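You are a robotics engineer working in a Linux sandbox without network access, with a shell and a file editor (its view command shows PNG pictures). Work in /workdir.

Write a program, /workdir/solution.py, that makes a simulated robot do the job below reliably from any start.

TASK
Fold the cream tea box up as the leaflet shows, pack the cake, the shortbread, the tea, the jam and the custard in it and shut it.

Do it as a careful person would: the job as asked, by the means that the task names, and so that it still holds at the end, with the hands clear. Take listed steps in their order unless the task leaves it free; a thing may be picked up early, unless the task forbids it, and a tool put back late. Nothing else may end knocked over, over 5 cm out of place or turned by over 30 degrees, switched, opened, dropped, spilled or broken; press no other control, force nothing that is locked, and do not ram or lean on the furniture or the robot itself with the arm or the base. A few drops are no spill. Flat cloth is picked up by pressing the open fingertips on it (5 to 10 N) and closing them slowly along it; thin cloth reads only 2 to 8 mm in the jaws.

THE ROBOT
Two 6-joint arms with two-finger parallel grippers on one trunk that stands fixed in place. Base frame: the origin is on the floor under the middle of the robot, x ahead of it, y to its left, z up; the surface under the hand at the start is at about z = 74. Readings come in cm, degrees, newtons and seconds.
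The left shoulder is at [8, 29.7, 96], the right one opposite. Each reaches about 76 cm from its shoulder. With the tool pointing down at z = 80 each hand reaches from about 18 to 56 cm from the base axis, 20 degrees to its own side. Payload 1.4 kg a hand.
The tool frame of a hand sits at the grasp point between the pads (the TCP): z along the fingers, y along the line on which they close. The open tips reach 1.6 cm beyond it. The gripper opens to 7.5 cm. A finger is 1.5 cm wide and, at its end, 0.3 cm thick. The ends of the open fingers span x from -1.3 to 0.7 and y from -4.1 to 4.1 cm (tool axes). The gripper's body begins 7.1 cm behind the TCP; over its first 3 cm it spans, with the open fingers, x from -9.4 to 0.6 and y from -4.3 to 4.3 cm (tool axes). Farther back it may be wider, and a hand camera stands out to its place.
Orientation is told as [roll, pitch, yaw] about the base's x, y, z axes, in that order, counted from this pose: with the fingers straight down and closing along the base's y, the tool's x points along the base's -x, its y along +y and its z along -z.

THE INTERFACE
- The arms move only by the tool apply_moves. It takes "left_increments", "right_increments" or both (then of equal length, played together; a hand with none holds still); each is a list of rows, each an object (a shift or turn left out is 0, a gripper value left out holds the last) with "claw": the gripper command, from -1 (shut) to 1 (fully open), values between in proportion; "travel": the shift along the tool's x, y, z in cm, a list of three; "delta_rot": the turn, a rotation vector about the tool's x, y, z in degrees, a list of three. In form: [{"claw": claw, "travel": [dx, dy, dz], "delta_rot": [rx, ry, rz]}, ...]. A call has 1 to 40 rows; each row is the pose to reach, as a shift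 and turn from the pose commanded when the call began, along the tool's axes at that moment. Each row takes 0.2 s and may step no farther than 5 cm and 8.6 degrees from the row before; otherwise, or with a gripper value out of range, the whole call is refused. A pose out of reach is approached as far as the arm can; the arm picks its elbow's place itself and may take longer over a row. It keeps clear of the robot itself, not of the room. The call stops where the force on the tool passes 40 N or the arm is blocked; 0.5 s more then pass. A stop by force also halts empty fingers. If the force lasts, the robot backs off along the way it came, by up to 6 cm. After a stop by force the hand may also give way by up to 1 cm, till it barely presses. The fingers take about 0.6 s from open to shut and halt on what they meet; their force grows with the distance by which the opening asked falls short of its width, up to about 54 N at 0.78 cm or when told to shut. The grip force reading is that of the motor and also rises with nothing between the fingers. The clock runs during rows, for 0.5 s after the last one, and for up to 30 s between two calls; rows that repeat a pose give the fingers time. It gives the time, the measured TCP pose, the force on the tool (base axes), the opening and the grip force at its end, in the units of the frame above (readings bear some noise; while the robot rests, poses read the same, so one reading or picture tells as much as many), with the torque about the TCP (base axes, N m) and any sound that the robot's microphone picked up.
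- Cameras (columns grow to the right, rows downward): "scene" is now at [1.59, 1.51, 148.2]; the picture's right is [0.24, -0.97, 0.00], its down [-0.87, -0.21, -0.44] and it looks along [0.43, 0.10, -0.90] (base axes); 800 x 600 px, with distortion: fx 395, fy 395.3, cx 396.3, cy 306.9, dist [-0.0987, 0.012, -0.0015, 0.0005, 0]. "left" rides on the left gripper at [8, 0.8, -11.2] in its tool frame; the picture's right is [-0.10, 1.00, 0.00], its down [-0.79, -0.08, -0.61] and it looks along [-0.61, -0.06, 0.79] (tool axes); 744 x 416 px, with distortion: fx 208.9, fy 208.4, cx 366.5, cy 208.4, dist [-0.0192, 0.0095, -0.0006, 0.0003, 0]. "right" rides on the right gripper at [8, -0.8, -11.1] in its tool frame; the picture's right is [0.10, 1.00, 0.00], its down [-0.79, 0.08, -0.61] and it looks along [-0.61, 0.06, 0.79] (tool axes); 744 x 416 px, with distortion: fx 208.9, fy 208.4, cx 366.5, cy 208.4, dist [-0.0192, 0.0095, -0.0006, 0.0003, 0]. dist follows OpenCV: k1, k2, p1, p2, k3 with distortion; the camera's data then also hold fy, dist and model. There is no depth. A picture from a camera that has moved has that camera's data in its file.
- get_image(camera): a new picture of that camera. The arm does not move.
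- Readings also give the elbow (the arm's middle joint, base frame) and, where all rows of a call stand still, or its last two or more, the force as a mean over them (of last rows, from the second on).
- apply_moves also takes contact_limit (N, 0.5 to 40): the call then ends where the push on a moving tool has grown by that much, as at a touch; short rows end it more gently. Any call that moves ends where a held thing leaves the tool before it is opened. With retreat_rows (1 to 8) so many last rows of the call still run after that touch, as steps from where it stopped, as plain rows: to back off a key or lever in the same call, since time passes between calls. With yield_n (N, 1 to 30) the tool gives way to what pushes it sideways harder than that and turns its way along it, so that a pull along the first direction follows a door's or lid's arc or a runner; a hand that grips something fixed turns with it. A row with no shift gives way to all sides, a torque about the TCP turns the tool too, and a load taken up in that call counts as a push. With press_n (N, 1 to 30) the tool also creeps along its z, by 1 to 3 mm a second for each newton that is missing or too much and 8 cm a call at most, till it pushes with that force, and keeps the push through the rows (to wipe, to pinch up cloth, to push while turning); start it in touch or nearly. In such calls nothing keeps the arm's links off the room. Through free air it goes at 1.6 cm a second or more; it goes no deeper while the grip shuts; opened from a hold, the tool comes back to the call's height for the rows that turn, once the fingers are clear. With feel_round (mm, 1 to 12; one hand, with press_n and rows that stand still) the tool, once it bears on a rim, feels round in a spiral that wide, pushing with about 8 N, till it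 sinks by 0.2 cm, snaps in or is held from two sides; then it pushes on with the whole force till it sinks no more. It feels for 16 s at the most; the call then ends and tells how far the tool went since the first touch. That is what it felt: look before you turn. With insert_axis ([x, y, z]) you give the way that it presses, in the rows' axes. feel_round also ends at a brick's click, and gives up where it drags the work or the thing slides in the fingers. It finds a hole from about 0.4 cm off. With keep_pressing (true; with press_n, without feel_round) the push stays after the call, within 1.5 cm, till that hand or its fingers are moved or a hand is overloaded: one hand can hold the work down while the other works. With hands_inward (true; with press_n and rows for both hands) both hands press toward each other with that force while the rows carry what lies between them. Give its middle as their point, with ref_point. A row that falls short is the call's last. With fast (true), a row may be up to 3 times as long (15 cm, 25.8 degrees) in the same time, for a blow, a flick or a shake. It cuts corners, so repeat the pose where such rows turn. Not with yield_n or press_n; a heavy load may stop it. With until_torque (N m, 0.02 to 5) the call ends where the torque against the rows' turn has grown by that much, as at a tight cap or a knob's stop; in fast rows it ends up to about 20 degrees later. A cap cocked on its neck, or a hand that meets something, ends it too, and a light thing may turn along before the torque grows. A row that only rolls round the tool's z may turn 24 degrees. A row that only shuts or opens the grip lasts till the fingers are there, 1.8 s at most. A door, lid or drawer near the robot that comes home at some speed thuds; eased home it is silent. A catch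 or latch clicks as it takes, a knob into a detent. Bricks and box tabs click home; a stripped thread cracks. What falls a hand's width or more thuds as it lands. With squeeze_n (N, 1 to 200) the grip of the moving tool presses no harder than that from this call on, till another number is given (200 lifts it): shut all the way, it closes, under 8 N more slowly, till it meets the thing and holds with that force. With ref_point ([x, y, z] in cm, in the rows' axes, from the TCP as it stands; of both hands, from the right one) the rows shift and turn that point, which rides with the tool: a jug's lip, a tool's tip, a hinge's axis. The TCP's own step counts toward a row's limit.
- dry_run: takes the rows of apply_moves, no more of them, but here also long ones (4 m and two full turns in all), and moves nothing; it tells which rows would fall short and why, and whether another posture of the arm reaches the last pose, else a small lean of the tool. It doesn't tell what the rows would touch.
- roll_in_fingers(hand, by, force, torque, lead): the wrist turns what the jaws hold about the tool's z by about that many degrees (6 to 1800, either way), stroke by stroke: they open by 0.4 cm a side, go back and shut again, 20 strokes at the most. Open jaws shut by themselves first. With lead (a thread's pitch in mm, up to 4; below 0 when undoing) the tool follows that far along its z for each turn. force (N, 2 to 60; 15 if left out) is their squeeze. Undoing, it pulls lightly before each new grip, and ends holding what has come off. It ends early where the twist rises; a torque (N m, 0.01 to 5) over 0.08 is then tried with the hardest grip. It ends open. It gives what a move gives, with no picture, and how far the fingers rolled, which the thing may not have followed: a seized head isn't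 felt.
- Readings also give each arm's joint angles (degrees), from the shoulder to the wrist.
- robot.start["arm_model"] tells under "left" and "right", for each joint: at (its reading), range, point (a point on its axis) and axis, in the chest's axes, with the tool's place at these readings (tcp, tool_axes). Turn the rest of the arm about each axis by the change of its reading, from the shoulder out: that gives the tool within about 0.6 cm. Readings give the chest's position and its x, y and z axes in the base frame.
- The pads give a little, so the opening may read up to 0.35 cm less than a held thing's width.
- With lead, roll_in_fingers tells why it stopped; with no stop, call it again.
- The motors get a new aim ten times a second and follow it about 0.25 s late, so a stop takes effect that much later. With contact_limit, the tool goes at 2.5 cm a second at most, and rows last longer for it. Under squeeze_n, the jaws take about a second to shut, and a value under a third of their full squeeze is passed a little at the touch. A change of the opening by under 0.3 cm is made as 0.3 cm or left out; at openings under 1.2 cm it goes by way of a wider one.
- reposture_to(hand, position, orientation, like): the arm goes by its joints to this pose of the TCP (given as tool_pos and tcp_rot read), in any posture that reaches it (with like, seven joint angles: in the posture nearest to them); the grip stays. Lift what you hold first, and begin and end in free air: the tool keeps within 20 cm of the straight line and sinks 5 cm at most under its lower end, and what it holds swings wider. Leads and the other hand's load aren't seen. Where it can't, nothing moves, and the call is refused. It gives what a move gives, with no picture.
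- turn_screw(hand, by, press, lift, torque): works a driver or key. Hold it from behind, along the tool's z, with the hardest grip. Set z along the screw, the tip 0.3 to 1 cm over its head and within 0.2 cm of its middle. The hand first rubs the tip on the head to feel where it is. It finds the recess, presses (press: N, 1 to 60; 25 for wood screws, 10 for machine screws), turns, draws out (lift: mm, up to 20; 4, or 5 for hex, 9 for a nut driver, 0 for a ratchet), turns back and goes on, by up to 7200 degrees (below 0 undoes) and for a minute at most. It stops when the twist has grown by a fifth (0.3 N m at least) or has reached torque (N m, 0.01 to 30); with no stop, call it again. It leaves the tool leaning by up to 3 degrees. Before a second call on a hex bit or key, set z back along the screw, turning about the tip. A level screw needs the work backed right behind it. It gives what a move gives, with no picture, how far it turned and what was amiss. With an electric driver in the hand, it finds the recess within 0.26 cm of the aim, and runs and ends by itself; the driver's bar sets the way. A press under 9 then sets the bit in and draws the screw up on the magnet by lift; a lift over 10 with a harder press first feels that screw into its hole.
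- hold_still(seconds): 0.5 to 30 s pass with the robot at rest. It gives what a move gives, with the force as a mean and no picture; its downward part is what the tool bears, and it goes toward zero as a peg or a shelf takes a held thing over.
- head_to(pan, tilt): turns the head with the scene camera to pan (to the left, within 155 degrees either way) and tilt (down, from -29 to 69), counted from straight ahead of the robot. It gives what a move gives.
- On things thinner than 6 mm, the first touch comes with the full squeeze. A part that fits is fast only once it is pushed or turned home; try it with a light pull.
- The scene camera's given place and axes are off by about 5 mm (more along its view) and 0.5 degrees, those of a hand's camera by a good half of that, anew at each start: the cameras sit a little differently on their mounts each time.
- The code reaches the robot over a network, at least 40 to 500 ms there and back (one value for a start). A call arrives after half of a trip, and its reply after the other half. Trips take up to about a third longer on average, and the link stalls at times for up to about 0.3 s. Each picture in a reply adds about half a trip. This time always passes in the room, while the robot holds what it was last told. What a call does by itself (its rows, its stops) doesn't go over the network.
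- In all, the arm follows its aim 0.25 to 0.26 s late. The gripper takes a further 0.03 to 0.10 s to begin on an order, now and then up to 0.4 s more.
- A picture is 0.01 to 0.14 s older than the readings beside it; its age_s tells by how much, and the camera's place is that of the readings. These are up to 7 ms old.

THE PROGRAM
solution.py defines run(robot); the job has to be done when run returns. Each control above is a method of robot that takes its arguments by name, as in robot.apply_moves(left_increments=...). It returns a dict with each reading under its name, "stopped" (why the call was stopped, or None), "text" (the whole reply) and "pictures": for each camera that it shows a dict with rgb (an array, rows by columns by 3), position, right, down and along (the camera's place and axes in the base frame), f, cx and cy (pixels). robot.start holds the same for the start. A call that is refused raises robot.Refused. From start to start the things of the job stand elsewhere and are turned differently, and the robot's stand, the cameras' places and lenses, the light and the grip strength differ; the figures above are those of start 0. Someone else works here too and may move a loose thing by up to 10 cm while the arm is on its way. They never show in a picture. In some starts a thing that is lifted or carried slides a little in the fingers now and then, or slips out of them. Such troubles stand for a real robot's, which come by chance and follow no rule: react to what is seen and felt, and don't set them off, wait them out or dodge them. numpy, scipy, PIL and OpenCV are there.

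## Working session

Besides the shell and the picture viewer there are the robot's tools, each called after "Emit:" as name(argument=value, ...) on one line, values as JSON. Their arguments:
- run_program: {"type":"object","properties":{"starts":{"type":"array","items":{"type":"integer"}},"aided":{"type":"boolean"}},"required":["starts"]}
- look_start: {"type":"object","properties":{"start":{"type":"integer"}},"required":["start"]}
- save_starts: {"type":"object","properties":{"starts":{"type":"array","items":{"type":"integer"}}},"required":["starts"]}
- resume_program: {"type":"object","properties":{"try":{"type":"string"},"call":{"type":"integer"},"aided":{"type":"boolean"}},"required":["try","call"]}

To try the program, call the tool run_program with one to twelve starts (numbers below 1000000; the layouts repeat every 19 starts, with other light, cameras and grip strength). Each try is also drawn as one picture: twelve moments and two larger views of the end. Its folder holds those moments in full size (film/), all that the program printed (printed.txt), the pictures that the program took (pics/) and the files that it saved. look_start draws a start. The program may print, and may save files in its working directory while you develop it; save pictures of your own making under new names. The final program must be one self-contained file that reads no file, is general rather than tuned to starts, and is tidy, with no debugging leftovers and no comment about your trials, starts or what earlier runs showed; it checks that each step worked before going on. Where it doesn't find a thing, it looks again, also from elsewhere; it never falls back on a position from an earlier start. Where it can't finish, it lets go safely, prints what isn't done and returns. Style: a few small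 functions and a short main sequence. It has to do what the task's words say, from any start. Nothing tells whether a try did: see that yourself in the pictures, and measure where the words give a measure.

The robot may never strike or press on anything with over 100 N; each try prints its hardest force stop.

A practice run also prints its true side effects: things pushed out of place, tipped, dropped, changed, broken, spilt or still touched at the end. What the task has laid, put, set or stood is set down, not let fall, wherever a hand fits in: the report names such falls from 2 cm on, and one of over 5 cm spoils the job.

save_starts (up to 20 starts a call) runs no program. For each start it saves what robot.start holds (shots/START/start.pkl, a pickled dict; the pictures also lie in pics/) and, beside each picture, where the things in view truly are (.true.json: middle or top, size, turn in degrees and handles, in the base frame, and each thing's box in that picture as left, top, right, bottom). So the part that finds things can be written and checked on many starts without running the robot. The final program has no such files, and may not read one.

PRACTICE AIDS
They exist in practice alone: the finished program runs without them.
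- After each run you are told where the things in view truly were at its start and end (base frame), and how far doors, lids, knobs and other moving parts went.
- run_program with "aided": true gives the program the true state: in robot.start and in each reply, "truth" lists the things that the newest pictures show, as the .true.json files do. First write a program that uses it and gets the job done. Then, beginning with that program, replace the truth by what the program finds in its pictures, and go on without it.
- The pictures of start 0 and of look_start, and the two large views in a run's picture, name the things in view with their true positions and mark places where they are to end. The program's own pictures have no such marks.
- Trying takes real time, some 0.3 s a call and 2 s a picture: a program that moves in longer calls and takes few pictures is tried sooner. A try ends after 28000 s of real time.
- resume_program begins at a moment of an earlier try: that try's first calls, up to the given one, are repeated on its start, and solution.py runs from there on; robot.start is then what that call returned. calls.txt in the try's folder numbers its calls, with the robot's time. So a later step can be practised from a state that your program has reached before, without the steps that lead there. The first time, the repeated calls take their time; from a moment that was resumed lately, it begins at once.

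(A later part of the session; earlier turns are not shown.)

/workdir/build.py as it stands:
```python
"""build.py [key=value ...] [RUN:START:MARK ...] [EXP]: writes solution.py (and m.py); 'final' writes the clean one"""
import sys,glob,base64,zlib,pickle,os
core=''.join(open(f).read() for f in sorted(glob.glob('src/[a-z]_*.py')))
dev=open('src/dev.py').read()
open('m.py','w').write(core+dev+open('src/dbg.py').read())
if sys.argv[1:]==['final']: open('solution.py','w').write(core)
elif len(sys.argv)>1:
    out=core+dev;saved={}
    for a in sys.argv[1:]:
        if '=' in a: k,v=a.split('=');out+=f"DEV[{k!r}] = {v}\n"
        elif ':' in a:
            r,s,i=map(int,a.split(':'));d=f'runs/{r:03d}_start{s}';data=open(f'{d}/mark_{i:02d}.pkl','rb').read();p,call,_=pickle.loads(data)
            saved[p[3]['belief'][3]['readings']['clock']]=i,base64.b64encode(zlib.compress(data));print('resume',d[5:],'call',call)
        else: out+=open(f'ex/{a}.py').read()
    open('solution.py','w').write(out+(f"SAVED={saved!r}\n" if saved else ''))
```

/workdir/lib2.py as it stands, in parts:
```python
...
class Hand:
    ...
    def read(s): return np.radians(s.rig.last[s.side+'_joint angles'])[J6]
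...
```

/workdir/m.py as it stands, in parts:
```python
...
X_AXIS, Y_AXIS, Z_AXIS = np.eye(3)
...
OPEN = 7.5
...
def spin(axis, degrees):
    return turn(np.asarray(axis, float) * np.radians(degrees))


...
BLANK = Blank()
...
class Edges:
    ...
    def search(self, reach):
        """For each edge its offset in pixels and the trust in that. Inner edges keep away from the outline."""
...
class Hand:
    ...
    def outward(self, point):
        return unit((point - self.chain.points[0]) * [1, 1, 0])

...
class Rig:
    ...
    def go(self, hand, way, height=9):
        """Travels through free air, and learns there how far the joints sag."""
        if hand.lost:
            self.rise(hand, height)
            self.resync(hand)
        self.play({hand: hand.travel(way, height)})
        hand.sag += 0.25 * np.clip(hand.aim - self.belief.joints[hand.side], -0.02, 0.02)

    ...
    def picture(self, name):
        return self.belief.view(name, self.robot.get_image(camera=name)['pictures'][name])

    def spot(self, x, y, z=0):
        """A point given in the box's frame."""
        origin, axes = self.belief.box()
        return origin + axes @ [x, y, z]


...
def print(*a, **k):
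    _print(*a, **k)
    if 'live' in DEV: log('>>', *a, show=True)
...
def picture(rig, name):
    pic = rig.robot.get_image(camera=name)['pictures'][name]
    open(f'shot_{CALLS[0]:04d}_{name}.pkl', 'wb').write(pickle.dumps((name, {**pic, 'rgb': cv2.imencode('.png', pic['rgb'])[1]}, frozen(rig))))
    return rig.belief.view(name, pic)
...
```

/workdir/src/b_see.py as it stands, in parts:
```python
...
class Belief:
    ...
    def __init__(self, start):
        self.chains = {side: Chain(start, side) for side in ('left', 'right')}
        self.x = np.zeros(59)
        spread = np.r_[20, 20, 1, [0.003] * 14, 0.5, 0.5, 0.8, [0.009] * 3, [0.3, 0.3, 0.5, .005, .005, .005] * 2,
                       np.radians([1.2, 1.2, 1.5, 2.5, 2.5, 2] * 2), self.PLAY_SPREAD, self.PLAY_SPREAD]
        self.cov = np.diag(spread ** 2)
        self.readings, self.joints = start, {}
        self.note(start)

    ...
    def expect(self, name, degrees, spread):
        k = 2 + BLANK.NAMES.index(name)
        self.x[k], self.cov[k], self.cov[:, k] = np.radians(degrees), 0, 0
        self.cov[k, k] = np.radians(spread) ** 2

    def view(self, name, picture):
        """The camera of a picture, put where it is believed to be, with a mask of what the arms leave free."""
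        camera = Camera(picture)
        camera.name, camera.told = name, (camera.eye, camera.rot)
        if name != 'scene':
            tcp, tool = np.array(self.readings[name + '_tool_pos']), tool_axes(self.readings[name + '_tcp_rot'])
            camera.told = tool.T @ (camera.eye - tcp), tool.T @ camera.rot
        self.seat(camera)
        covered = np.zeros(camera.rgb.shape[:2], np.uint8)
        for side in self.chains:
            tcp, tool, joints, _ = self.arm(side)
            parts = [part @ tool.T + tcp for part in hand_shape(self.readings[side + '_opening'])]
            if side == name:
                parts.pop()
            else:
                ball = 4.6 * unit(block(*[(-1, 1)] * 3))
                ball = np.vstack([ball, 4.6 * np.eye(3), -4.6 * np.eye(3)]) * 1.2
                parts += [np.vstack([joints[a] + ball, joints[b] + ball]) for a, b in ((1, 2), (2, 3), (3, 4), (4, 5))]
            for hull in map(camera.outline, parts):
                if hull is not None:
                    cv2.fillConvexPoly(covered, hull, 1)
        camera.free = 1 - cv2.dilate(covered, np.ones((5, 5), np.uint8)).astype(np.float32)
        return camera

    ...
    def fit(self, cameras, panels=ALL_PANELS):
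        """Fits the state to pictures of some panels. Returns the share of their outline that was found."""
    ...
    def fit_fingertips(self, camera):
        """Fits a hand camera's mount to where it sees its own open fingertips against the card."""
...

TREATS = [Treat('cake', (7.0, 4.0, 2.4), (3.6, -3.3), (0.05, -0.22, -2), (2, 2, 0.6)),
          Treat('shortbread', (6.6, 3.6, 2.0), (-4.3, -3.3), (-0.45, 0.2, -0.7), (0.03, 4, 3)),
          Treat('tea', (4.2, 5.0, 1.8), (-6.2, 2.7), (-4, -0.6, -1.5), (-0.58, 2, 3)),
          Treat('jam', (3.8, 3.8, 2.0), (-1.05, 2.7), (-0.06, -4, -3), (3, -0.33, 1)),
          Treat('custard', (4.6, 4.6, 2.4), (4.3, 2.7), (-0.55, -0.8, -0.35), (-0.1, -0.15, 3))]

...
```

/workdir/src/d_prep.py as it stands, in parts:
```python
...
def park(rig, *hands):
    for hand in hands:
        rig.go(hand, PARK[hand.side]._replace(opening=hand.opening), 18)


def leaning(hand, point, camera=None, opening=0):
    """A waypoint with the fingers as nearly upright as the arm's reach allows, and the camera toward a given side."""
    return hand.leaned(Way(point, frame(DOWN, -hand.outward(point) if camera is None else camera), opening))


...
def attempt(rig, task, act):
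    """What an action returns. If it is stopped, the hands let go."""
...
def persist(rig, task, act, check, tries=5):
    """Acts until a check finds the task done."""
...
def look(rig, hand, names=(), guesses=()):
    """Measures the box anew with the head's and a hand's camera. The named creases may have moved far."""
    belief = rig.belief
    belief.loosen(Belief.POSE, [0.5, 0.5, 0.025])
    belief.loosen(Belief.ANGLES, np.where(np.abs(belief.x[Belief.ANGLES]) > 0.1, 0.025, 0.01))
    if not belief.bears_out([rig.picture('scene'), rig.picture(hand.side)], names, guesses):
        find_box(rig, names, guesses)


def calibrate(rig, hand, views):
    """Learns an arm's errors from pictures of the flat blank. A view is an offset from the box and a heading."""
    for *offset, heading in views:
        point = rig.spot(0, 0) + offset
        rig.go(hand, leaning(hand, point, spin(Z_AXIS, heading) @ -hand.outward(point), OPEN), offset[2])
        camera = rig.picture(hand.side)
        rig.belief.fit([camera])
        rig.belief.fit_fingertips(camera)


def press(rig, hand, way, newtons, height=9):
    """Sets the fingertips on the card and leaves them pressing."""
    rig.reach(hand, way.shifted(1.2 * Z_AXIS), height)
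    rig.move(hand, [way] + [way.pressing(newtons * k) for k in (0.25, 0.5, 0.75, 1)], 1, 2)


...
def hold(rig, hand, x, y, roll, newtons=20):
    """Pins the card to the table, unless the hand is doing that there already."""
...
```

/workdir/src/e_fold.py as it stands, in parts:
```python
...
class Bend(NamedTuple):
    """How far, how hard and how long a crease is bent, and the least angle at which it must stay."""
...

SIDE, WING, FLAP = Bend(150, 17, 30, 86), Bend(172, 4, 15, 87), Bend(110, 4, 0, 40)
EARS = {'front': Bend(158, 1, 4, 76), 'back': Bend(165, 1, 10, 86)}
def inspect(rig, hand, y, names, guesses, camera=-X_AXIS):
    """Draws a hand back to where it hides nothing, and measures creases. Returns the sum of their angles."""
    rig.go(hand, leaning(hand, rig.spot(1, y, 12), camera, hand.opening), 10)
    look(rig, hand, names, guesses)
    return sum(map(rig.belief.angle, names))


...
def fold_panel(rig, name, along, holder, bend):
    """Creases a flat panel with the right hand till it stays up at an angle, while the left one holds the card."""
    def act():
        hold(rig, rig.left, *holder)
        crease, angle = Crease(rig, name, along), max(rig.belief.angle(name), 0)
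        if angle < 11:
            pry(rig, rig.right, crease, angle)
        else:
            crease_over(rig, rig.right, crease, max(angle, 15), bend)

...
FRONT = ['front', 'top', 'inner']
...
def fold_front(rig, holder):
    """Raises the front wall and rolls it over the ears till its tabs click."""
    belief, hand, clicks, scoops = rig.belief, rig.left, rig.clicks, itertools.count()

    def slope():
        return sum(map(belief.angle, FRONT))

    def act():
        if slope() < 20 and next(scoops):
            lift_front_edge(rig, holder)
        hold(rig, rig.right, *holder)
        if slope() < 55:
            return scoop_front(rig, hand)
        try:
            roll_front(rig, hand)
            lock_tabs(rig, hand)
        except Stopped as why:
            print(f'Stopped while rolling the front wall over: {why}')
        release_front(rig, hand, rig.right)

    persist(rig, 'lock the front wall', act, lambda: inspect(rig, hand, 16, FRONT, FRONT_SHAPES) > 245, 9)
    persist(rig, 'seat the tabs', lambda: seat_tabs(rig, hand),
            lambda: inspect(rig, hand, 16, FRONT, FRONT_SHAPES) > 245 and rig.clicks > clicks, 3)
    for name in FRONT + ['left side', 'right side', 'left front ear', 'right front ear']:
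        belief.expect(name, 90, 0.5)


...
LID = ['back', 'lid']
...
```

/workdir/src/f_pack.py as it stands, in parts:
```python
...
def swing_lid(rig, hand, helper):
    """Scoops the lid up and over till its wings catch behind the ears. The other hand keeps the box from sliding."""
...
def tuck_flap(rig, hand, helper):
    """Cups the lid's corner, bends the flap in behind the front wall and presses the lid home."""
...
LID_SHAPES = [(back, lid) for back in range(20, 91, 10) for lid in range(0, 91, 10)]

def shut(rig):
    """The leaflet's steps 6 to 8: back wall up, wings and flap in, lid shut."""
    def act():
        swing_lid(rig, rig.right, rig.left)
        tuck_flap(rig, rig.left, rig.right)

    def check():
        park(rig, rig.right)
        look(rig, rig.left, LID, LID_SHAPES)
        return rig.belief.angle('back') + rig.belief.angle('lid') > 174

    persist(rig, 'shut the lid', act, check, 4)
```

View /workdir/v/a.png

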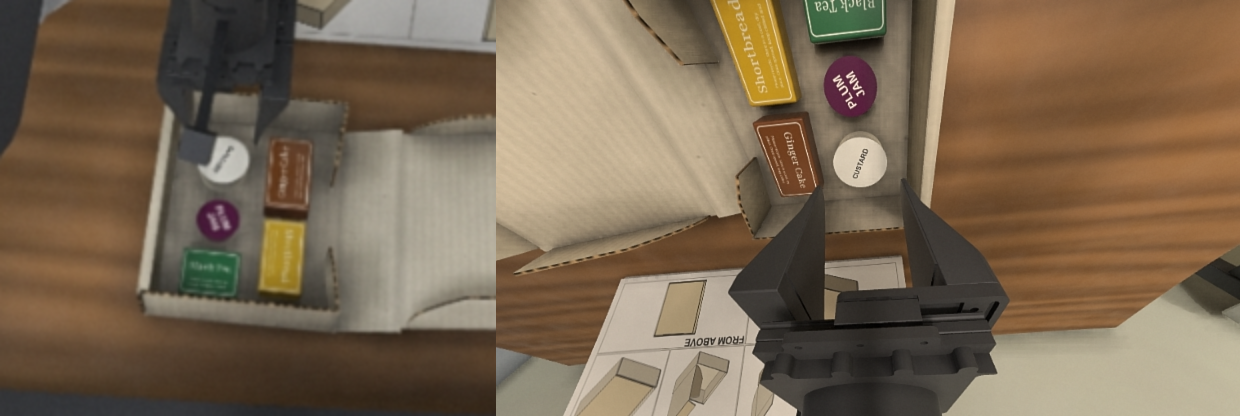

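```bash
cd /workdir; python3 - <<'E'
def edit(p,*pairs):
    s=open(p).read()
    for a,b in pairs:
        assert s.count(a)==1,(p,a,s.count(a))
        s=s.replace(a,b)
    open(p,'w').write(s)
edit('src/b_see.py',("(3.6, -3.3)","(3.7, -3.3)"),("(-4.3, -3.3)","(-4.0, -3.3)"),("(-6.2, 2.7)","(-5.4, 2.5)"),("(-1.05, 2.7)","(-0.65, 2.7)"),("(4.3, 2.7)","(4.35, 2.5)"),
("        self.readings, self.joints = start, {}\n","        self.readings, self.joints, self.loose = start, {}, np.ones(14)\n"),
('''    def view(self, name, picture):''','''    def lock(self, names):
        """Takes in that some creases are held at a right angle for good."""
        for name in names:
            self.expect(name, 90, 0.3)
            self.loose[BLANK.NAMES.index(name) - 1] = 0

    def view(self, name, picture):'''))
edit('src/d_prep.py',("> 0.1, 0.025, 0.01))","> 0.1, 0.025, 0.01) * belief.loose)"),
('''    for *offset, heading in views:
        point = rig.spot(0, 0) + offset
        rig.go(hand, leaning(hand, point, spin(Z_AXIS, heading) @ -hand.outward(point), OPEN), offset[2])
        camera = rig.picture(hand.side)
        rig.belief.fit([camera])
        rig.belief.fit_fingertips(camera)
''','''    def take(offset, heading):
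        point = rig.spot(0, 0) + offset
        rig.go(hand, leaning(hand, point, spin(Z_AXIS, heading) @ -hand.outward(point), OPEN), offset[2])
        camera = rig.picture(hand.side)
        rig.belief.fit([camera])
        rig.belief.fit_fingertips(camera)

    for view in views:
        attempt(rig, 'look at the blank', lambda: take(view[:3], view[3]))
'''))
edit('src/e_fold.py',("Bend(172, 4, 15, 87)","Bend(163, 4, 15, 90)"),
('''    for name in FRONT + ['left side', 'right side', 'left front ear', 'right front ear']:
        belief.expect(name, 90, 0.5)
''','''    belief.lock(FRONT + ['left side', 'right side', 'left front ear', 'right front ear'])
'''),
('''    def act():
        hold(rig, rig.left, *holder)
        crease, angle''','''    ends = itertools.count(bend.end, 6)

    def act():
        hold(rig, rig.left, *holder)
        crease, angle'''),
("max(angle, 15), bend)","max(angle, 15), bend._replace(end=min(next(ends), 174)))"))
s=open('src/f_pack.py').read()
a=s.index('def shut(rig)')
s=s[:a]+'''def shut(rig):
    """The leaflet's steps 6 to 8: back wall up, wings and flap in, lid shut."""
    def slope():
        return sum(map(rig.belief.angle, LID))

    def act():
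        if slope() < 168:
            swing_lid(rig, rig.right, rig.left)
            tuck_flap(rig, rig.left, rig.right)
        else:
            press(rig, rig.left, leaning(rig.left, rig.spot(0, 5.8, 5.6), -X_AXIS), 8, 12)

    def check():
        park(rig, rig.right)
        rig.belief.expect('flap', 88, 5)
        inspect(rig, rig.left, 17, LID, LID_SHAPES)
        return slope() > 177.5

    persist(rig, 'shut the lid', act, check)
'''
open('src/f_pack.py','w').write(s)
E
sed -i 's/^LID_SHAPES = .*/LID_SHAPES = [(back, lid) for back in range(20, 91, 10) for lid in range(0, 91, 10)] + [(88, 75), (88, 86)]/' src/f_pack.py
python3 build.py cheat=0; OMP_NUM_THREADS=1 timeout 500 python3 t6.py 9 2>&1 | tail -30 | cut -c1-160
```

```text
  File "/workdir/m.py", line 1828, in g
    try: return f(rig, *a, **k)
                ~^^^^^^^^^^^^^^
  File "/workdir/m.py", line 995, in persist
    if attempt(rig, task, check):
       ~~~~~~~^^^^^^^^^^^^^^^^^^
  File "/workdir/m.py", line 985, in attempt
    return act()
  File "/workdir/m.py", line 1433, in <lambda>
    persist(rig, f'fold the {name}', act, lambda: inspect(rig, hand, 16 * t, [name], range(-50, 115, 5)) > bend.need)
                                                  ~~~~~~~^^^^^^^^^^^^^^^^^^^^^^^^^^^^^^^^^^^^^^^^^^^^^^^
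  File "/workdir/m.py", line 1296, in inspect
    look(rig, hand, names, guesses)
    ~~~~^^^^^^^^^^^^^^^^^^^^^^^^^^^
  File "/workdir/m.py", line 1828, in g
    try: return f(rig, *a, **k)
                ~^^^^^^^^^^^^^^
  File "/workdir/m.py", line 1811, in look
    before = frozen(rig); first = CALLS[0]; _look(rig, hand, names, guesses); b = rig.belief
                                            ~~~~~^^^^^^^^^^^^^^^^^^^^^^^^^^^
  File "/workdir/m.py", line 1020, in look
    if not belief.bears_out([rig.picture('scene'), rig.picture(hand.side)], names, guesses):
           ~~~~~~~~~~~~~~~~^^^^^^^^^^^^^^^^^^^^^^^^^^^^^^^^^^^^^^^^^^^^^^^^^^^^^^^^^^^^^^^^
  File "/workdir/m.py", line 542, in bears_out
    fits.append((self.scan(cameras, names, guesses) - 0.05 * anew, self.x, self.cov))
                 ~~~~~~~~~^^^^^^^^^^^^^^^^^^^^^^^^^
  File "/workdir/t6.py", line 44, in scan
    if len(names)==1: b.expect(names[0],NEXT[names[0].split()[-1]][k],1)
                                        ~~~~~~~~~~~~~~~~~~~~~~~~~~^^^
IndexError: list index out of range
```

```bash
cd /workdir; cat > s.py <<'E'
"""s.py RUN [START ...]: brief per-start account; with starts the steps log from a mark on"""
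import sys,glob,re,os
run=int(sys.argv[1])
for d in sorted(glob.glob(f'runs/{run:03d}_start*'),key=lambda d:int(d.split('start')[1])):
    if not os.path.exists(d+'/steps.log'): print(d,'no log'); continue
    L=open(d+'/steps.log').read().split('\n'); out=[]; cur=None
    for l in L:
        if l.startswith('#'):
            m=re.match(r'#(\d+) (.*) c(\d+) t',l); cur=[m[1],m[2],m[3],[]]; out.append(cur)
        elif l.startswith(' look') and cur: cur[3].append(l)
        elif (l.startswith('>>') or l.startswith(' !!')) and cur: cur[3].append(l)
    print('==',d[5:],[l for l in L if l.startswith('end')][:1] and [l for l in L if l.startswith('end')][0][:40])
    for i,name,c,ls in out:
        looks=[l for l in ls if l.startswith(' look')]; other=[l for l in ls if not l.startswith(' look') and 'click' not in l and 'left the tool' not in l]
        usual=2 if re.search('side|wing|flap|front wall',name) else 1
        bad=[l for l in looks if any(abs(int(a)-int(b))>12 and n not in('top','inner') for n,a,b in re.findall(r'(\w+):(-?\d+)/(-?\d+)',l))]
        if len(looks)>usual or other or bad:
            print(f' #{i} {name} c{c}:',' | '.join(' '.join(re.findall(r'\w+:-?\d+\??/-?\d+',l)[:3]) or re.search(r'\[.*?\]',l)[0] for l in looks))
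            for l in dict.fromkeys(other): print('    ',l[:150])
E
python3 s.py 71; python3 build.py cheat=0
```

```text
== 071_start9 end 721 t1287 real 1262 cpu 45 [35.7 3.7
 #27 slide the box into place c390: [38.1 -3.3 -2.] | [38.4 -1.8 -1.]
 #43 shut the lid c651: back:87/89 lid:86/84 flap:92/58 | back:87/87 lid:87/87
     >> The box is folded, packed and shut.
```

Emit:
run_program(starts=[0,1,2,3,4,5,7,10], aided=true)

```text
start 0: the program ran to its end; ended at 119 s after 78 calls; force stops 0; side effects: none; picture: runs/072_start0/film.png
truly, at the start (base frame, cm): cream tea box middle [34.6, -9.9, 74.1], turned -153.0 degrees; cake middle [31.2, 29.9, 75.2], turned 89.0 degrees; cream tea box inside top [34.7, -10.1, 74.3], turned -153.0 degrees; shortbread middle [32.8, 17.8, 75.0], turned 20.0 degrees; tea middle [40.6, 28.5, 74.9], turned -159.0 degrees; jam middle [34.2, 39.2, 75.0], turned -42.0 degrees; custard middle [20.8, 15.1, 75.2], turned -172.0 degrees; cream tea box wall top middle [28.3, 2.4, 74.1], turned to -0.0 degrees (shut 90.0, open 0.0); cream tea box inner wall middle [27.0, 5.0, 74.1], turned to -0.0 degrees (shut 90.0, open 0.0); cream tea box front wall middle [29.7, -0.3, 74.1], turned to -0.0 degrees (shut 90.0, open 0.0); cream tea box right front ear middle [18.8, -6.0, 74.1], turned to -0.0 degrees (shut 90.0, open 0.0); cream tea box left front ear middle [40.7, 5.2, 74.1], turned to -0.0 degrees (shut 90.0, open 0.0); cream tea box right side middle [23.7, -15.5, 74.1], turned to 0.0 degrees (shut 90.0, open 0.0); cream tea box left side middle [45.6, -4.3, 74.1], turned to 0.0 degrees (shut 90.0, open 0.0); cream tea box back wall middle [39.6, -19.6, 74.1], turned to -0.0 degrees (shut 90.0,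 open 0.0); cream tea box right back ear middle [28.6, -25.1, 74.1], turned to 0.0 degrees (shut 90.0, open 0.0)
truly, at the end (base frame, cm): cream tea box middle [34.6, -9.9, 74.1], turned -153.0 degrees; cake middle [31.2, 29.9, 75.2], turned 89.0 degrees; cream tea box inside top [34.7, -10.1, 74.3], turned -153.0 degrees; shortbread middle [32.8, 17.8, 75.0], turned 20.0 degrees; tea middle [40.6, 28.5, 74.9], turned -159.0 degrees; jam middle [34.2, 39.2, 75.0], turned -42.0 degrees; custard middle [20.8, 15.1, 75.2], turned -172.0 degrees; cream tea box inner wall middle [27.0, 5.0, 74.1], turned to -0.0 degrees (shut 90.0, open 0.0); cream tea box right lid wing middle [34.4, -34.2, 74.1], turned to 0.0 degrees (shut 90.0, open 0.0); cream tea box left front ear middle [40.7, 5.2, 74.1], turned to -0.0 degrees (shut 90.0, open 0.0); cream tea box wall top middle [28.3, 2.4, 74.1], turned to -0.0 degrees (shut 90.0, open 0.0); cream tea box front wall middle [29.7, -0.3, 74.1], turned to -0.0 degrees (shut 90.0, open 0.0); cream tea box right back ear middle [28.6, -25.1, 74.1], turned to 0.0 degrees (shut 90.0, open 0.0); cream tea box lid flap middle [48.7, -37.5, 74.1], turned to 0.0 degrees (shut 90.0, open 0.0); cream tea box lid middle [44.2, -28.8, 74.1], turned to 0.0 degrees (shut 90.0, open 0.0); cream tea box right front ear middle [18.8, -6.0, 74.1], turned to -0.0 degrees (shut 90.0, open 0.0)
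truly, parts that move: cream tea box wall top turns from 90 (shut) to 0 (open) degrees: -0 at the start, -0 to -0 on the way, -0 at the end; cream tea box inner wall turns from 90 (shut) to 0 (open) degrees: -0 at the start, -0 to -0 on the way, -0 at the end; cream tea box front wall turns from 90 (shut) to 0 (open) degrees: -0 at the start, -0 to -0 on the way, -0 at the end; cream tea box right front ear turns from 90 (shut) to 0 (open) degrees: -0 at the start, -0 to -0 on the way, -0 at the end; cream tea box left front ear turns from 90 (shut) to 0 (open) degrees: -0 at the start, -0 to -0 on the way, -0 at the end; cream tea box right side turns from 90 (shut) to 0 (open) degrees: 0 at the start, 0 to 0 on the way, 0 at the end; cream tea box left side turns from 90 (shut) to 0 (open) degrees: 0 at the start, 0 to 0 on the way, 0 at the end; cream tea box back wall turns from 90 (shut) to 0 (open) degrees: -0 at the start, -0 to -0 on the way, -0 at the end
Stopped while trying to set the custard aside: out of reach
Stopped while trying to set the custard aside: out of reach
Stopped while trying to set the custard aside: out of reach
Stopped while trying to set the custard aside: out of reach
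Stopped while trying to set the custard aside: out of reach
Gave up: could not set the custard aside. Not done: get ready, fold tray, crease lid, pack, shut

start 1: the program ran to its end; ended at 382 s after 235 calls; force stops 0; side effects: none; picture: runs/072_start1/film.png
truly, at the start (base frame, cm): cream tea box middle [33.1, -22.9, 74.1], turned 177.0 degrees; cake middle [52.2, -2.5, 75.2], turned -24.0 degrees; cream tea box inside top [33.1, -23.1, 74.3], turned 177.0 degrees; shortbread middle [36.6, 24.0, 75.0], turned -44.0 degrees; tea middle [21.9, 7.5, 74.9], turned -141.0 degrees; jam middle [31.8, 7.8, 75.0], turned -10.0 degrees; custard middle [41.8, 1.2, 75.2], turned -22.0 degrees; cream tea box inner wall middle [33.9, -6.2, 74.1], turned to -0.0 degrees (shut 90.0, open 0.0); cream tea box front wall middle [33.6, -12.1, 74.1], turned to -0.0 degrees (shut 90.0, open 0.0); cream tea box wall top middle [33.8, -9.1, 74.1], turned to -0.0 degrees (shut 90.0, open 0.0); cream tea box right front ear middle [21.3, -11.6, 74.1], turned to -0.0 degrees (shut 90.0, open 0.0); cream tea box right side middle [20.8, -22.3, 74.1], turned to 0.0 degrees (shut 90.0, open 0.0); cream tea box left front ear middle [45.9, -12.8, 74.1], turned to -0.0 degrees (shut 90.0, open 0.0); cream tea box left side middle [45.4, -23.5, 74.1], turned to 0.0 degrees (shut 90.0, open 0.0); cream tea box back wall middle [32.5, -33.7, 74.1], turned to -0.0 degrees (shut 90.0, open 0.0); cream tea box right back ear middle [20.3, -33.1, 74.1], turned to 0.0 degrees (shut 90.0, open 0.0)
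truly, at the end (base frame, cm): cream tea box middle [35.8, -11.8, 74.2], turned -179.0 degrees; cake middle [49.7, 24.8, 75.2], turned -6.0 degrees; cream tea box inside top [35.8, -12.0, 74.3], turned -179.0 degrees; shortbread middle [36.6, 24.0, 75.0], turned -44.0 degrees; tea middle [28.2, 30.3, 74.9], turned -89.0 degrees; jam middle [42.4, 30.7, 75.0], turned 20.0 degrees; custard middle [27.7, 21.2, 75.2], turned 1.0 degrees; cream tea box back wall middle [36.0, -22.7, 74.2], turned to 0.0 degrees (shut 90.0, open 0.0); cream tea box inner wall middle [35.6, 4.9, 74.3], turned to -1.2 degrees (shut 90.0, open 0.0); cream tea box wall top middle [35.6, 2.0, 74.2], turned to 4.4 degrees (shut 90.0, open 0.0); cream tea box right back ear middle [23.7, -22.8, 74.2], turned to 0.0 degrees (shut 90.0, open 0.0); cream tea box front wall middle [35.7, -1.0, 74.1], turned to -0.0 degrees (shut 90.0, open 0.0); cream tea box right side middle [23.5, -12.0, 74.2], turned to 0.0 degrees (shut 90.0, open 0.0); cream tea box lid middle [36.1, -33.0, 74.1], turned to -0.0 degrees (shut 90.0, open 0.0); cream tea box left back ear middle [48.3, -22.4, 74.2], turned to 0.1 degrees (shut 90.0, open 0.0); cream tea box left front ear middle [48.0, -0.9, 74.2], turned to -0.0 degrees (shut 90.0, open 0.0)
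truly, parts that move: cream tea box inner wall turns from 90 (shut) to 0 (open) degrees: -0 at the start, -1.4 to -0 on the way, -1.2 at the end; cream tea box front wall turns from 90 (shut) to 0 (open) degrees: -0 at the start, -0.1 to 0.1 on the way, -0 at the end; cream tea box wall top turns from 90 (shut) to 0 (open) degrees: -0 at the start, -0 to 5 on the way, 4.4 at the end; cream tea box right front ear turns from 90 (shut) to 0 (open) degrees: -0 at the start, -0 to -0 on the way, 0 at the end; cream tea box right side turns from 90 (shut) to 0 (open) degrees: 0 at the start, 0 to 0 on the way, 0 at the end; cream tea box left front ear turns from 90 (shut) to 0 (open) degrees: -0 at the start, -0 to -0 on the way, -0 at the end; cream tea box left side turns from 90 (shut) to 0 (open) degrees: 0 at the start, 0 to 0 on the way, 0 at the end; cream tea box back wall turns from 90 (shut) to 0 (open) degrees: -0 at the start, -0 to -0 on the way, 0 at the end
Stopped while trying to set the tea aside: out of reach
Stopped while trying to set the tea aside: out of reach
Gave up: could not lift the front edge. Not done: fold tray, crease lid, pack, shut

start 2: the program ran to its end; ended at 1672 s after 847 calls; force stops 1, the hardest at 40 N; side effects: none; picture: runs/072_start2/film.png
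truly, at the start (base frame, cm): cream tea box middle [42.8, -23.3, 74.1], turned 172.0 degrees; cake middle [35.3, 20.6, 75.2], turned 132.0 degrees; cream tea box inside top [42.8, -23.5, 74.3], turned 172.0 degrees; shortbread middle [26.8, 9.7, 75.0], turned 113.0 degrees; tea middle [55.1, 5.8, 74.9], turned 168.0 degrees; jam middle [44.3, 3.0, 75.0], turned -103.0 degrees; custard middle [27.2, -0.9, 75.2], turned -121.0 degrees; cream tea box right side middle [30.6, -21.7, 74.1], turned to 0.0 degrees (shut 90.0, open 0.0); cream tea box right front ear middle [32.1, -11.0, 74.1], turned to -0.0 degrees (shut 90.0, open 0.0); cream tea box front wall middle [44.3, -12.5, 74.1], turned to -0.0 degrees (shut 90.0, open 0.0); cream tea box wall top middle [44.6, -9.6, 74.1], turned to -0.0 degrees (shut 90.0, open 0.0); cream tea box inner wall middle [45.0, -6.7, 74.1], turned to -0.0 degrees (shut 90.0, open 0.0); cream tea box right back ear middle [29.2, -32.3, 74.1], turned to 0.0 degrees (shut 90.0, open 0.0); cream tea box back wall middle [41.4, -34.0, 74.1], turned to -0.0 degrees (shut 90.0, open 0.0); cream tea box left side middle [55.0, -24.9, 74.1], turned to 0.0 degrees (shut 90.0, open 0.0); cream tea box left front ear middle [56.4, -14.2, 74.1], turned to -0.0 degrees (shut 90.0, open 0.0)
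truly, at the end (base frame, cm): cream tea box middle [35.8, 0.9, 74.1], turned 178.0 degrees; cream tea box wall top middle [36.0, 8.7, 79.5], turned to 90.1 degrees (shut 90.0, open 0.0); cream tea box right front ear middle [29.3, 8.9, 76.8], turned to 89.6 degrees (shut 90.0, open 0.0); cream tea box front wall middle [36.0, 9.1, 76.8], turned to 89.5 degrees (shut 90.0, open 0.0); cream tea box lid flap middle [36.0, 7.9, 77.8], turned to 88.9 degrees (shut 90.0, open 0.0); cream tea box inner wall middle [36.0, 8.4, 76.8], turned to 89.1 degrees (shut 90.0, open 0.0)
truly, parts that move: cream tea box right side turns from 90 (shut) to 0 (open) degrees: 0 at the start, 0 to 148.6 on the way, 89.2 at the end; cream tea box right front ear turns from 90 (shut) to 0 (open) degrees: -0 at the start, -29.8 to 153.8 on the way, 89.6 at the end; cream tea box front wall turns from 90 (shut) to 0 (open) degrees: -0 at the start, -0.1 to 90.5 on the way, 89.5 at the end; cream tea box wall top turns from 90 (shut) to 0 (open) degrees: -0 at the start, -0 to 98.1 on the way, 90.1 at the end; cream tea box inner wall turns from 90 (shut) to 0 (open) degrees: -0 at the start, -0.9 to 109.4 on the way, 89.1 at the end; cream tea box right back ear turns from 90 (shut) to 0 (open) degrees: 0 at the start, -30.3 to 163.6 on the way, 89.4 at the end; cream tea box back wall turns from 90 (shut) to 0 (open) degrees: -0 at the start, -1.5 to 90.7 on the way, 87.6 at the end; cream tea box left side turns from 90 (shut) to 0 (open) degrees: 0 at the start, 0 to 160.9 on the way, 91.4 at the end
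Stopped while trying to lock the front wall: stopped in row 2 (left hand): the force on the tool passed its limit at 40 N (the readings are from after the stop); the commanded pose is now the measured one
The box is folded, packed and shut.

start 3: the program ran to its end; ended at 1355 s after 734 calls; force stops 1, the hardest at 40 N; side effects: none; picture: runs/072_start3/film.png
truly, at the start (base frame, cm): cream tea box middle [38.4, -22.6, 74.1], turned -161.0 degrees; cake middle [43.0, 5.7, 75.2], turned -70.0 degrees; cream tea box inside top [38.4, -22.8, 74.3], turned -161.0 degrees; shortbread middle [47.1, 22.6, 75.0], turned 122.0 degrees; tea middle [32.4, 3.3, 74.9], turned 110.0 degrees; jam middle [26.5, 11.3, 75.0], turned -34.0 degrees; custard middle [58.4, -11.4, 75.2], turned -180.0 degrees; cream tea box right side middle [26.8, -26.7, 74.1], turned to 0.0 degrees (shut 90.0, open 0.0); cream tea box front wall middle [34.8, -12.4, 74.1], turned to -0.0 degrees (shut 90.0, open 0.0); cream tea box right front ear middle [23.2, -16.6, 74.1], turned to -0.0 degrees (shut 90.0, open 0.0); cream tea box wall top middle [33.8, -9.6, 74.1], turned to -0.0 degrees (shut 90.0, open 0.0); cream tea box back wall middle [42.0, -32.8, 74.1], turned to -0.0 degrees (shut 90.0, open 0.0); cream tea box inner wall middle [32.8, -6.8, 74.1], turned to -0.0 degrees (shut 90.0, open 0.0); cream tea box right back ear middle [30.4, -36.9, 74.1], turned to 0.0 degrees (shut 90.0, open 0.0); cream tea box left side middle [50.0, -18.5, 74.1], turned to 0.0 degrees (shut 90.0, open 0.0); cream tea box left front ear middle [46.4, -8.4, 74.1], turned to -0.0 degrees (shut 90.0, open 0.0)
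truly, at the end (base frame, cm): cream tea box middle [36.4, -0.8, 74.2], turned 176.0 degrees; cake middle [30.5, 20.6, 75.2], turned -21.0 degrees; cream tea box inside top [36.4, -1.0, 74.3], turned 176.0 degrees; shortbread middle [47.1, 22.6, 75.0], turned 122.0 degrees; tea middle [37.9, 29.5, 74.9], turned 90.0 degrees; jam middle [27.9, 29.4, 75.0], turned 10.0 degrees; custard middle [50.0, 29.7, 75.2], turned -135.0 degrees; cream tea box right back ear middle [29.3, -7.9, 76.8], turned to 95.8 degrees (shut 90.0, open 0.0); cream tea box lid flap middle [34.6, -30.9, 75.9], turned to 53.8 degrees (shut 90.0, open 0.0); cream tea box left back ear middle [42.7, -9.0, 76.8], turned to 91.3 degrees (shut 90.0, open 0.0); cream tea box back wall middle [35.8, -11.6, 74.2], turned to 0.0 degrees (shut 90.0, open 0.0); cream tea box right side middle [26.8, -0.2, 76.8], turned to 90.2 degrees (shut 90.0, open 0.0); cream tea box left side middle [46.1, -1.4, 76.8], turned to 89.2 degrees (shut 90.0, open 0.0); cream tea box lid middle [35.1, -21.9, 74.2], turned to -0.0 degrees (shut 90.0, open 0.0); cream tea box left lid wing middle [45.3, -22.9, 75.9], turned to 60.9 degrees (shut 90.0, open 0.0); cream tea box wall top middle [36.9, 7.0, 79.5], turned to 89.9 degrees (shut 90.0, open 0.0)
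truly, parts that move: cream tea box right side turns from 90 (shut) to 0 (open) degrees: 0 at the start, 0 to 150.9 on the way, 90.2 at the end; cream tea box front wall turns from 90 (shut) to 0 (open) degrees: -0 at the start, -0.1 to 90.6 on the way, 89.5 at the end; cream tea box right front ear turns from 90 (shut) to 0 (open) degrees: -0 at the start, -39.2 to 153.7 on the way, 89.6 at the end; cream tea box wall top turns from 90 (shut) to 0 (open) degrees: -0 at the start, -0 to 98.3 on the way, 89.9 at the end; cream tea box back wall turns from 90 (shut) to 0 (open) degrees: -0 at the start, -1.5 to 1.9 on the way, 0 at the end; cream tea box inner wall turns from 90 (shut) to 0 (open) degrees: -0 at the start, -1.3 to 110 on the way, 89.3 at the end; cream tea box right back ear turns from 90 (shut) to 0 (open) degrees: 0 at the start, -39.6 to 166.1 on the way, 95.8 at the end; cream tea box left side turns from 90 (shut) to 0 (open) degrees: 0 at the start, 0 to 148.2 on the way, 89.2 at the end
Stopped while trying to lock the front wall: stopped in row 2 (left hand): the force on the tool passed its limit at 40 N (the readings are from after the stop); the commanded pose is now the measured one
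Gave up: could not fold the left wing. Not done: crease lid, pack, shut

start 4: the program ran to its end; ended at 392 s after 222 calls; force stops 0; side effects: none; picture: runs/072_start4/film.png
truly, at the start (base frame, cm): cream tea box middle [32.5, -9.1, 74.1], turned 147.0 degrees; cake middle [25.2, 30.5, 75.2], turned -166.0 degrees; cream tea box inside top [32.4, -9.2, 74.3], turned 147.0 degrees; shortbread middle [46.8, 20.2, 75.0], turned 110.0 degrees; tea middle [25.9, 16.0, 74.9], turned 123.0 degrees; jam middle [38.4, 17.5, 75.0], turned 0.0 degrees; custard middle [43.0, 36.0, 75.2], turned 102.0 degrees; cream tea box right side middle [22.2, -2.3, 74.1], turned to 0.0 degrees (shut 90.0, open 0.0); cream tea box right front ear middle [28.1, 6.7, 74.1], turned to -0.0 degrees (shut 90.0, open 0.0); cream tea box right back ear middle [16.3, -11.4, 74.1], turned to 0.0 degrees (shut 90.0, open 0.0); cream tea box front wall middle [38.4, 0.0, 74.1], turned to -0.0 degrees (shut 90.0, open 0.0); cream tea box back wall middle [26.6, -18.1, 74.1], turned to -0.0 degrees (shut 90.0, open 0.0); cream tea box wall top middle [40.1, 2.5, 74.1], turned to -0.0 degrees (shut 90.0, open 0.0); cream tea box inner wall middle [41.7, 5.0, 74.1], turned to -0.0 degrees (shut 90.0, open 0.0); cream tea box left side middle [42.8, -15.8, 74.1], turned to 0.0 degrees (shut 90.0, open 0.0); cream tea box left front ear middle [48.7, -6.8, 74.1], turned to -0.0 degrees (shut 90.0, open 0.0)
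truly, at the end (base frame, cm): cream tea box middle [34.6, -11.7, 74.2], turned 173.0 degrees; cake middle [25.2, 30.5, 75.2], turned -166.0 degrees; cream tea box inside top [34.5, -11.8, 74.3], turned 173.0 degrees; shortbread middle [46.8, 20.2, 75.0], turned 110.0 degrees; tea middle [35.3, 28.9, 74.9], turned 88.0 degrees; jam middle [28.8, 20.5, 75.0], turned -7.0 degrees; custard middle [43.0, 36.0, 75.2], turned 102.0 degrees; cream tea box back wall middle [33.2, -22.4, 74.2], turned to -0.0 degrees (shut 90.0, open 0.0); cream tea box left back ear middle [45.4, -23.9, 74.2], turned to 0.0 degrees (shut 90.0, open 0.0); cream tea box lid middle [31.9, -32.6, 74.1], turned to 0.0 degrees (shut 90.0, open 0.0); cream tea box left side middle [46.8, -13.2, 74.2], turned to 0.0 degrees (shut 90.0, open 0.0); cream tea box left lid wing middle [43.0, -34.4, 74.2], turned to 0.0 degrees (shut 90.0, open 0.0); cream tea box right back ear middle [21.0, -20.8, 74.2], turned to 0.0 degrees (shut 90.0, open 0.0); cream tea box right side middle [22.3, -10.1, 74.2], turned to 0.0 degrees (shut 90.0, open 0.0); cream tea box right lid wing middle [20.7, -31.5, 74.2], turned to 0.0 degrees (shut 90.0, open 0.0); cream tea box front wall middle [35.9, -0.9, 74.2], turned to -0.0 degrees (shut 90.0, open 0.0)
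truly, parts that move: cream tea box right side turns from 90 (shut) to 0 (open) degrees: 0 at the start, 0 to 0 on the way, 0 at the end; cream tea box right front ear turns from 90 (shut) to 0 (open) degrees: -0 at the start, -0 to -0 on the way, 0 at the end; cream tea box right back ear turns from 90 (shut) to 0 (open) degrees: 0 at the start, 0 to 0 on the way, 0 at the end; cream tea box front wall turns from 90 (shut) to 0 (open) degrees: -0 at the start, -0 to -0 on the way, -0 at the end; cream tea box back wall turns from 90 (shut) to 0 (open) degrees: -0 at the start, -0 to -0 on the way, -0 at the end; cream tea box wall top turns from 90 (shut) to 0 (open) degrees: -0 at the start, -0 to 0.2 on the way, 0.2 at the end; cream tea box inner wall turns from 90 (shut) to 0 (open) degrees: -0 at the start, -0 to -0 on the way, -0 at the end; cream tea box left side turns from 90 (shut) to 0 (open) degrees: 0 at the start, 0 to 0 on the way, 0 at the end
Gave up: could not slide the box into place. Not done: get ready, fold tray, crease lid, pack, shut

start 5: the program ran to its end; ended at 1347 s after 743 calls; force stops 1, the hardest at 40 N; side effects: none; picture: runs/072_start5/film.png
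truly, at the start (base frame, cm): cream tea box middle [45.4, -21.0, 74.1], turned 132.0 degrees; cake middle [54.9, 7.4, 75.2], turned -48.0 degrees; cream tea box inside top [45.3, -21.1, 74.3], turned 132.0 degrees; shortbread middle [32.3, 4.3, 75.0], turned 96.0 degrees; tea middle [39.9, 19.5, 74.9], turned 128.0 degrees; jam middle [49.0, 19.8, 75.0], turned -77.0 degrees; custard middle [70.2, 7.3, 75.2], turned 175.0 degrees; cream tea box right side middle [37.2, -11.9, 74.1], turned to 0.0 degrees (shut 90.0, open 0.0); cream tea box right back ear middle [29.2, -19.1, 74.1], turned to 0.0 degrees (shut 90.0, open 0.0); cream tea box right front ear middle [45.1, -4.7, 74.1], turned to -0.0 degrees (shut 90.0, open 0.0); cream tea box back wall middle [37.4, -28.3, 74.1], turned to -0.0 degrees (shut 90.0, open 0.0); cream tea box right lid wing middle [21.9, -27.1, 74.1], turned to 0.0 degrees (shut 90.0, open 0.0); cream tea box front wall middle [53.4, -13.8, 74.1], turned to -0.0 degrees (shut 90.0, open 0.0); cream tea box lid middle [29.7, -35.2, 74.1], turned to -0.0 degrees (shut 90.0, open 0.0); cream tea box wall top middle [55.7, -11.8, 74.1], turned to -0.0 degrees (shut 90.0, open 0.0); cream tea box inner wall middle [57.8, -9.8, 74.1], turned to -0.0 degrees (shut 90.0, open 0.0)
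truly, at the end (base frame, cm): cream tea box middle [35.9, 1.8, 74.1], turned 180.0 degrees; cream tea box right front ear middle [29.2, 9.7, 76.8], turned to 89.6 degrees (shut 90.0, open 0.0); cream tea box wall top middle [36.0, 9.7, 79.5], turned to 89.9 degrees (shut 90.0, open 0.0); cream tea box front wall middle [36.0, 10.0, 76.8], turned to 89.5 degrees (shut 90.0, open 0.0); cream tea box lid flap middle [36.0, 8.8, 77.8], turned to 89.1 degrees (shut 90.0, open 0.0); cream tea box inner wall middle [36.0, 9.3, 76.8], turned to 89.3 degrees (shut 90.0, open 0.0)
truly, parts that move: cream tea box right side turns from 90 (shut) to 0 (open) degrees: 0 at the start, 0 to 148.8 on the way, 89.3 at the end; cream tea box right back ear turns from 90 (shut) to 0 (open) degrees: 0 at the start, -31.1 to 164 on the way, 89.5 at the end; cream tea box right front ear turns from 90 (shut) to 0 (open) degrees: -0 at the start, -30.7 to 151.6 on the way, 89.6 at the end; cream tea box back wall turns from 90 (shut) to 0 (open) degrees: -0 at the start, -1.8 to 90.7 on the way, 87.5 at the end; cream tea box right lid wing turns from 90 (shut) to 0 (open) degrees: 0 at the start, 0 to 161.7 on the way, 96.5 at the end; cream tea box front wall turns from 90 (shut) to 0 (open) degrees: -0 at the start, -0.1 to 90.5 on the way, 89.5 at the end; cream tea box lid turns from 90 (shut) to 0 (open) degrees: -0 at the start, -0.6 to 90.3 on the way, 90.3 at the end; cream tea box wall top turns from 90 (shut) to 0 (open) degrees: -0 at the start, -0 to 98.3 on the way, 89.9 at the end
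Stopped while trying to fold the left side: stopped in row 5 (right hand): the force on the tool passed its limit at 40 N (the readings are from after the stop); the commanded pose is now the measured one
Stopped while rolling the front wall over: the two walls are not together between the fingers
The box is folded, packed and shut.

start 7: the program ran to its end; ended at 359 s after 193 calls; force stops 0; side effects: none; picture: runs/072_start7/film.png
truly, at the start (base frame, cm): cream tea box middle [48.2, -12.0, 74.1], turned 176.0 degrees; cake middle [52.2, 27.4, 75.2], turned 39.0 degrees; cream tea box inside top [48.2, -12.2, 74.3], turned 176.0 degrees; shortbread middle [61.7, 10.5, 75.0], turned 109.0 degrees; tea middle [34.5, 14.9, 74.9], turned 125.0 degrees; jam middle [43.3, 13.2, 75.0], turned 170.0 degrees; custard middle [32.3, 23.3, 75.2], turned 76.0 degrees; cream tea box right side middle [35.9, -11.1, 74.1], turned to 0.0 degrees (shut 90.0, open 0.0); cream tea box right back ear middle [35.1, -21.8, 74.1], turned to 0.0 degrees (shut 90.0, open 0.0); cream tea box right front ear middle [36.7, -0.4, 74.1], turned to -0.0 degrees (shut 90.0, open 0.0); cream tea box back wall middle [47.4, -22.8, 74.1], turned to -0.0 degrees (shut 90.0, open 0.0); cream tea box front wall middle [49.0, -1.2, 74.1], turned to -0.0 degrees (shut 90.0, open 0.0); cream tea box wall top middle [49.2, 1.8, 74.1], turned to -0.0 degrees (shut 90.0, open 0.0); cream tea box right lid wing middle [35.4, -32.6, 74.1], turned to 0.0 degrees (shut 90.0, open 0.0); cream tea box inner wall middle [49.4, 4.7, 74.1], turned to -0.0 degrees (shut 90.0, open 0.0); cream tea box lid middle [46.6, -33.1, 74.1], turned to 0.0 degrees (shut 90.0, open 0.0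)
truly, at the end (base frame, cm): cream tea box middle [38.0, -10.7, 74.2], turned 180.0 degrees; cake middle [52.2, 27.4, 75.2], turned 39.0 degrees; cream tea box inside top [38.0, -10.9, 74.3], turned 180.0 degrees; shortbread middle [50.2, 36.8, 75.0], turned -171.0 degrees; tea middle [30.8, 32.5, 74.9], turned 96.0 degrees; jam middle [40.2, 30.5, 75.0], turned -160.0 degrees; custard middle [32.3, 23.3, 75.2], turned 76.0 degrees; cream tea box back wall middle [38.0, -21.5, 74.2], turned to 0.0 degrees (shut 90.0, open 0.0); cream tea box inner wall middle [38.1, 6.0, 74.4], turned to -0.7 degrees (shut 90.0, open 0.0); cream tea box wall top middle [38.1, 3.1, 74.2], turned to 4.9 degrees (shut 90.0, open 0.0); cream tea box right back ear middle [25.7, -21.4, 74.2], turned to 0.0 degrees (shut 90.0, open 0.0); cream tea box front wall middle [38.1, 0.1, 74.2], turned to 0.0 degrees (shut 90.0, open 0.0); cream tea box right side middle [25.7, -10.7, 74.2], turned to 0.0 degrees (shut 90.0, open 0.0); cream tea box lid middle [37.9, -31.8, 74.1], turned to -0.0 degrees (shut 90.0, open 0.0); cream tea box left back ear middle [50.3, -21.5, 74.2], turned to 0.0 degrees (shut 90.0, open 0.0); cream tea box left front ear middle [50.4, 0.0, 74.2], turned to 0.0 degrees (shut 90.0, open 0.0)
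truly, parts that move: cream tea box right side turns from 90 (shut) to 0 (open) degrees: 0 at the start, 0 to 0 on the way, 0 at the end; cream tea box right back ear turns from 90 (shut) to 0 (open) degrees: 0 at the start, 0 to 0 on the way, 0 at the end; cream tea box right front ear turns from 90 (shut) to 0 (open) degrees: -0 at the start, -0 to -0 on the way, 0 at the end; cream tea box back wall turns from 90 (shut) to 0 (open) degrees: -0 at the start, -0 to -0 on the way, 0 at the end; cream tea box front wall turns from 90 (shut) to 0 (open) degrees: -0 at the start, -0.1 to -0 on the way, 0 at the end; cream tea box wall top turns from 90 (shut) to 0 (open) degrees: -0 at the start, -0 to 4.9 on the way, 4.9 at the end; cream tea box right lid wing turns from 90 (shut) to 0 (open) degrees: 0 at the start, 0 to 0 on the way, 0 at the end; cream tea box inner wall turns from 90 (shut) to 0 (open) degrees: -0 at the start, -1.3 to -0 on the way, -0.7 at the end
Gave up: could not lift the front edge. Not done: fold tray, crease lid, pack, shut

start 10: the program ran to its end; ended at 1361 s after 750 calls; force stops 1, the hardest at 40 N; side effects: none; picture: runs/072_start10/film.png
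truly, at the start (base frame, cm): cream tea box middle [44.5, -21.6, 74.1], turned -173.0 degrees; cake middle [53.9, 15.2, 75.2], turned -110.0 degrees; cream tea box inside top [44.5, -21.8, 74.3], turned -173.0 degrees; shortbread middle [62.6, 8.1, 75.0], turned 43.0 degrees; tea middle [48.0, 6.6, 74.9], turned 102.0 degrees; jam middle [37.3, 3.1, 75.0], turned 55.0 degrees; custard middle [38.2, 12.0, 75.2], turned 160.0 degrees; cream tea box right side middle [32.3, -23.0, 74.1], turned to 0.0 degrees (shut 90.0, open 0.0); cream tea box right front ear middle [31.1, -12.4, 74.1], turned to -0.0 degrees (shut 90.0, open 0.0); cream tea box front wall middle [43.3, -10.9, 74.1], turned to -0.0 degrees (shut 90.0, open 0.0); cream tea box wall top middle [42.9, -7.9, 74.1], turned to -0.0 degrees (shut 90.0, open 0.0); cream tea box right back ear middle [33.6, -33.7, 74.1], turned to 0.0 degrees (shut 90.0, open 0.0); cream tea box inner wall middle [42.6, -5.0, 74.1], turned to -0.0 degrees (shut 90.0, open 0.0); cream tea box back wall middle [45.8, -32.4, 74.1], turned to -0.0 degrees (shut 90.0, open 0.0); cream tea box left side middle [56.8, -20.2, 74.1], turned to 0.0 degrees (shut 90.0, open 0.0); cream tea box left front ear middle [55.5, -9.5, 74.1], turned to -0.0 degrees (shut 90.0, open 0.0)
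truly, at the end (base frame, cm): cream tea box inside top [37.0, 1.3, 74.3], turned 179.0 degrees; cream tea box wall top middle [37.1, 9.3, 79.5], turned to 89.2 degrees (shut 90.0, open 0.0); cream tea box front wall middle [37.1, 9.6, 76.8], turned to 89.5 degrees (shut 90.0, open 0.0); cream tea box inner wall middle [37.1, 8.9, 76.9], turned to 90.0 degrees (shut 90.0, open 0.0); cream tea box lid flap middle [37.1, 8.5, 76.6], turned to 85.1 degrees (shut 90.0, open 0.0)
truly, parts that move: cream tea box right side turns from 90 (shut) to 0 (open) degrees: 0 at the start, 0 to 151.9 on the way, 90 at the end; cream tea box right front ear turns from 90 (shut) to 0 (open) degrees: -0 at the start, -43.1 to 149.2 on the way, 89.6 at the end; cream tea box front wall turns from 90 (shut) to 0 (open) degrees: -0 at the start, -0.1 to 90.5 on the way, 89.5 at the end; cream tea box wall top turns from 90 (shut) to 0 (open) degrees: -0 at the start, -0 to 98.4 on the way, 89.2 at the end; cream tea box right back ear turns from 90 (shut) to 0 (open) degrees: 0 at the start, -43.5 to 163 on the way, 89.5 at the end; cream tea box inner wall turns from 90 (shut) to 0 (open) degrees: -0 at the start, -1 to 109.2 on the way, 90 at the end; cream tea box back wall turns from 90 (shut) to 0 (open) degrees: -0 at the start, -1.5 to 90.7 on the way, 87.8 at the end; cream tea box left side turns from 90 (shut) to 0 (open) degrees: 0 at the start, 0 to 153.3 on the way, 91.2 at the end
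Stopped while trying to fold the left side: stopped in row 5 (right hand): the force on the tool passed its limit at 40 N (the readings are from after the stop); the commanded pose is now the measured one
The box is folded, packed and shut.
```

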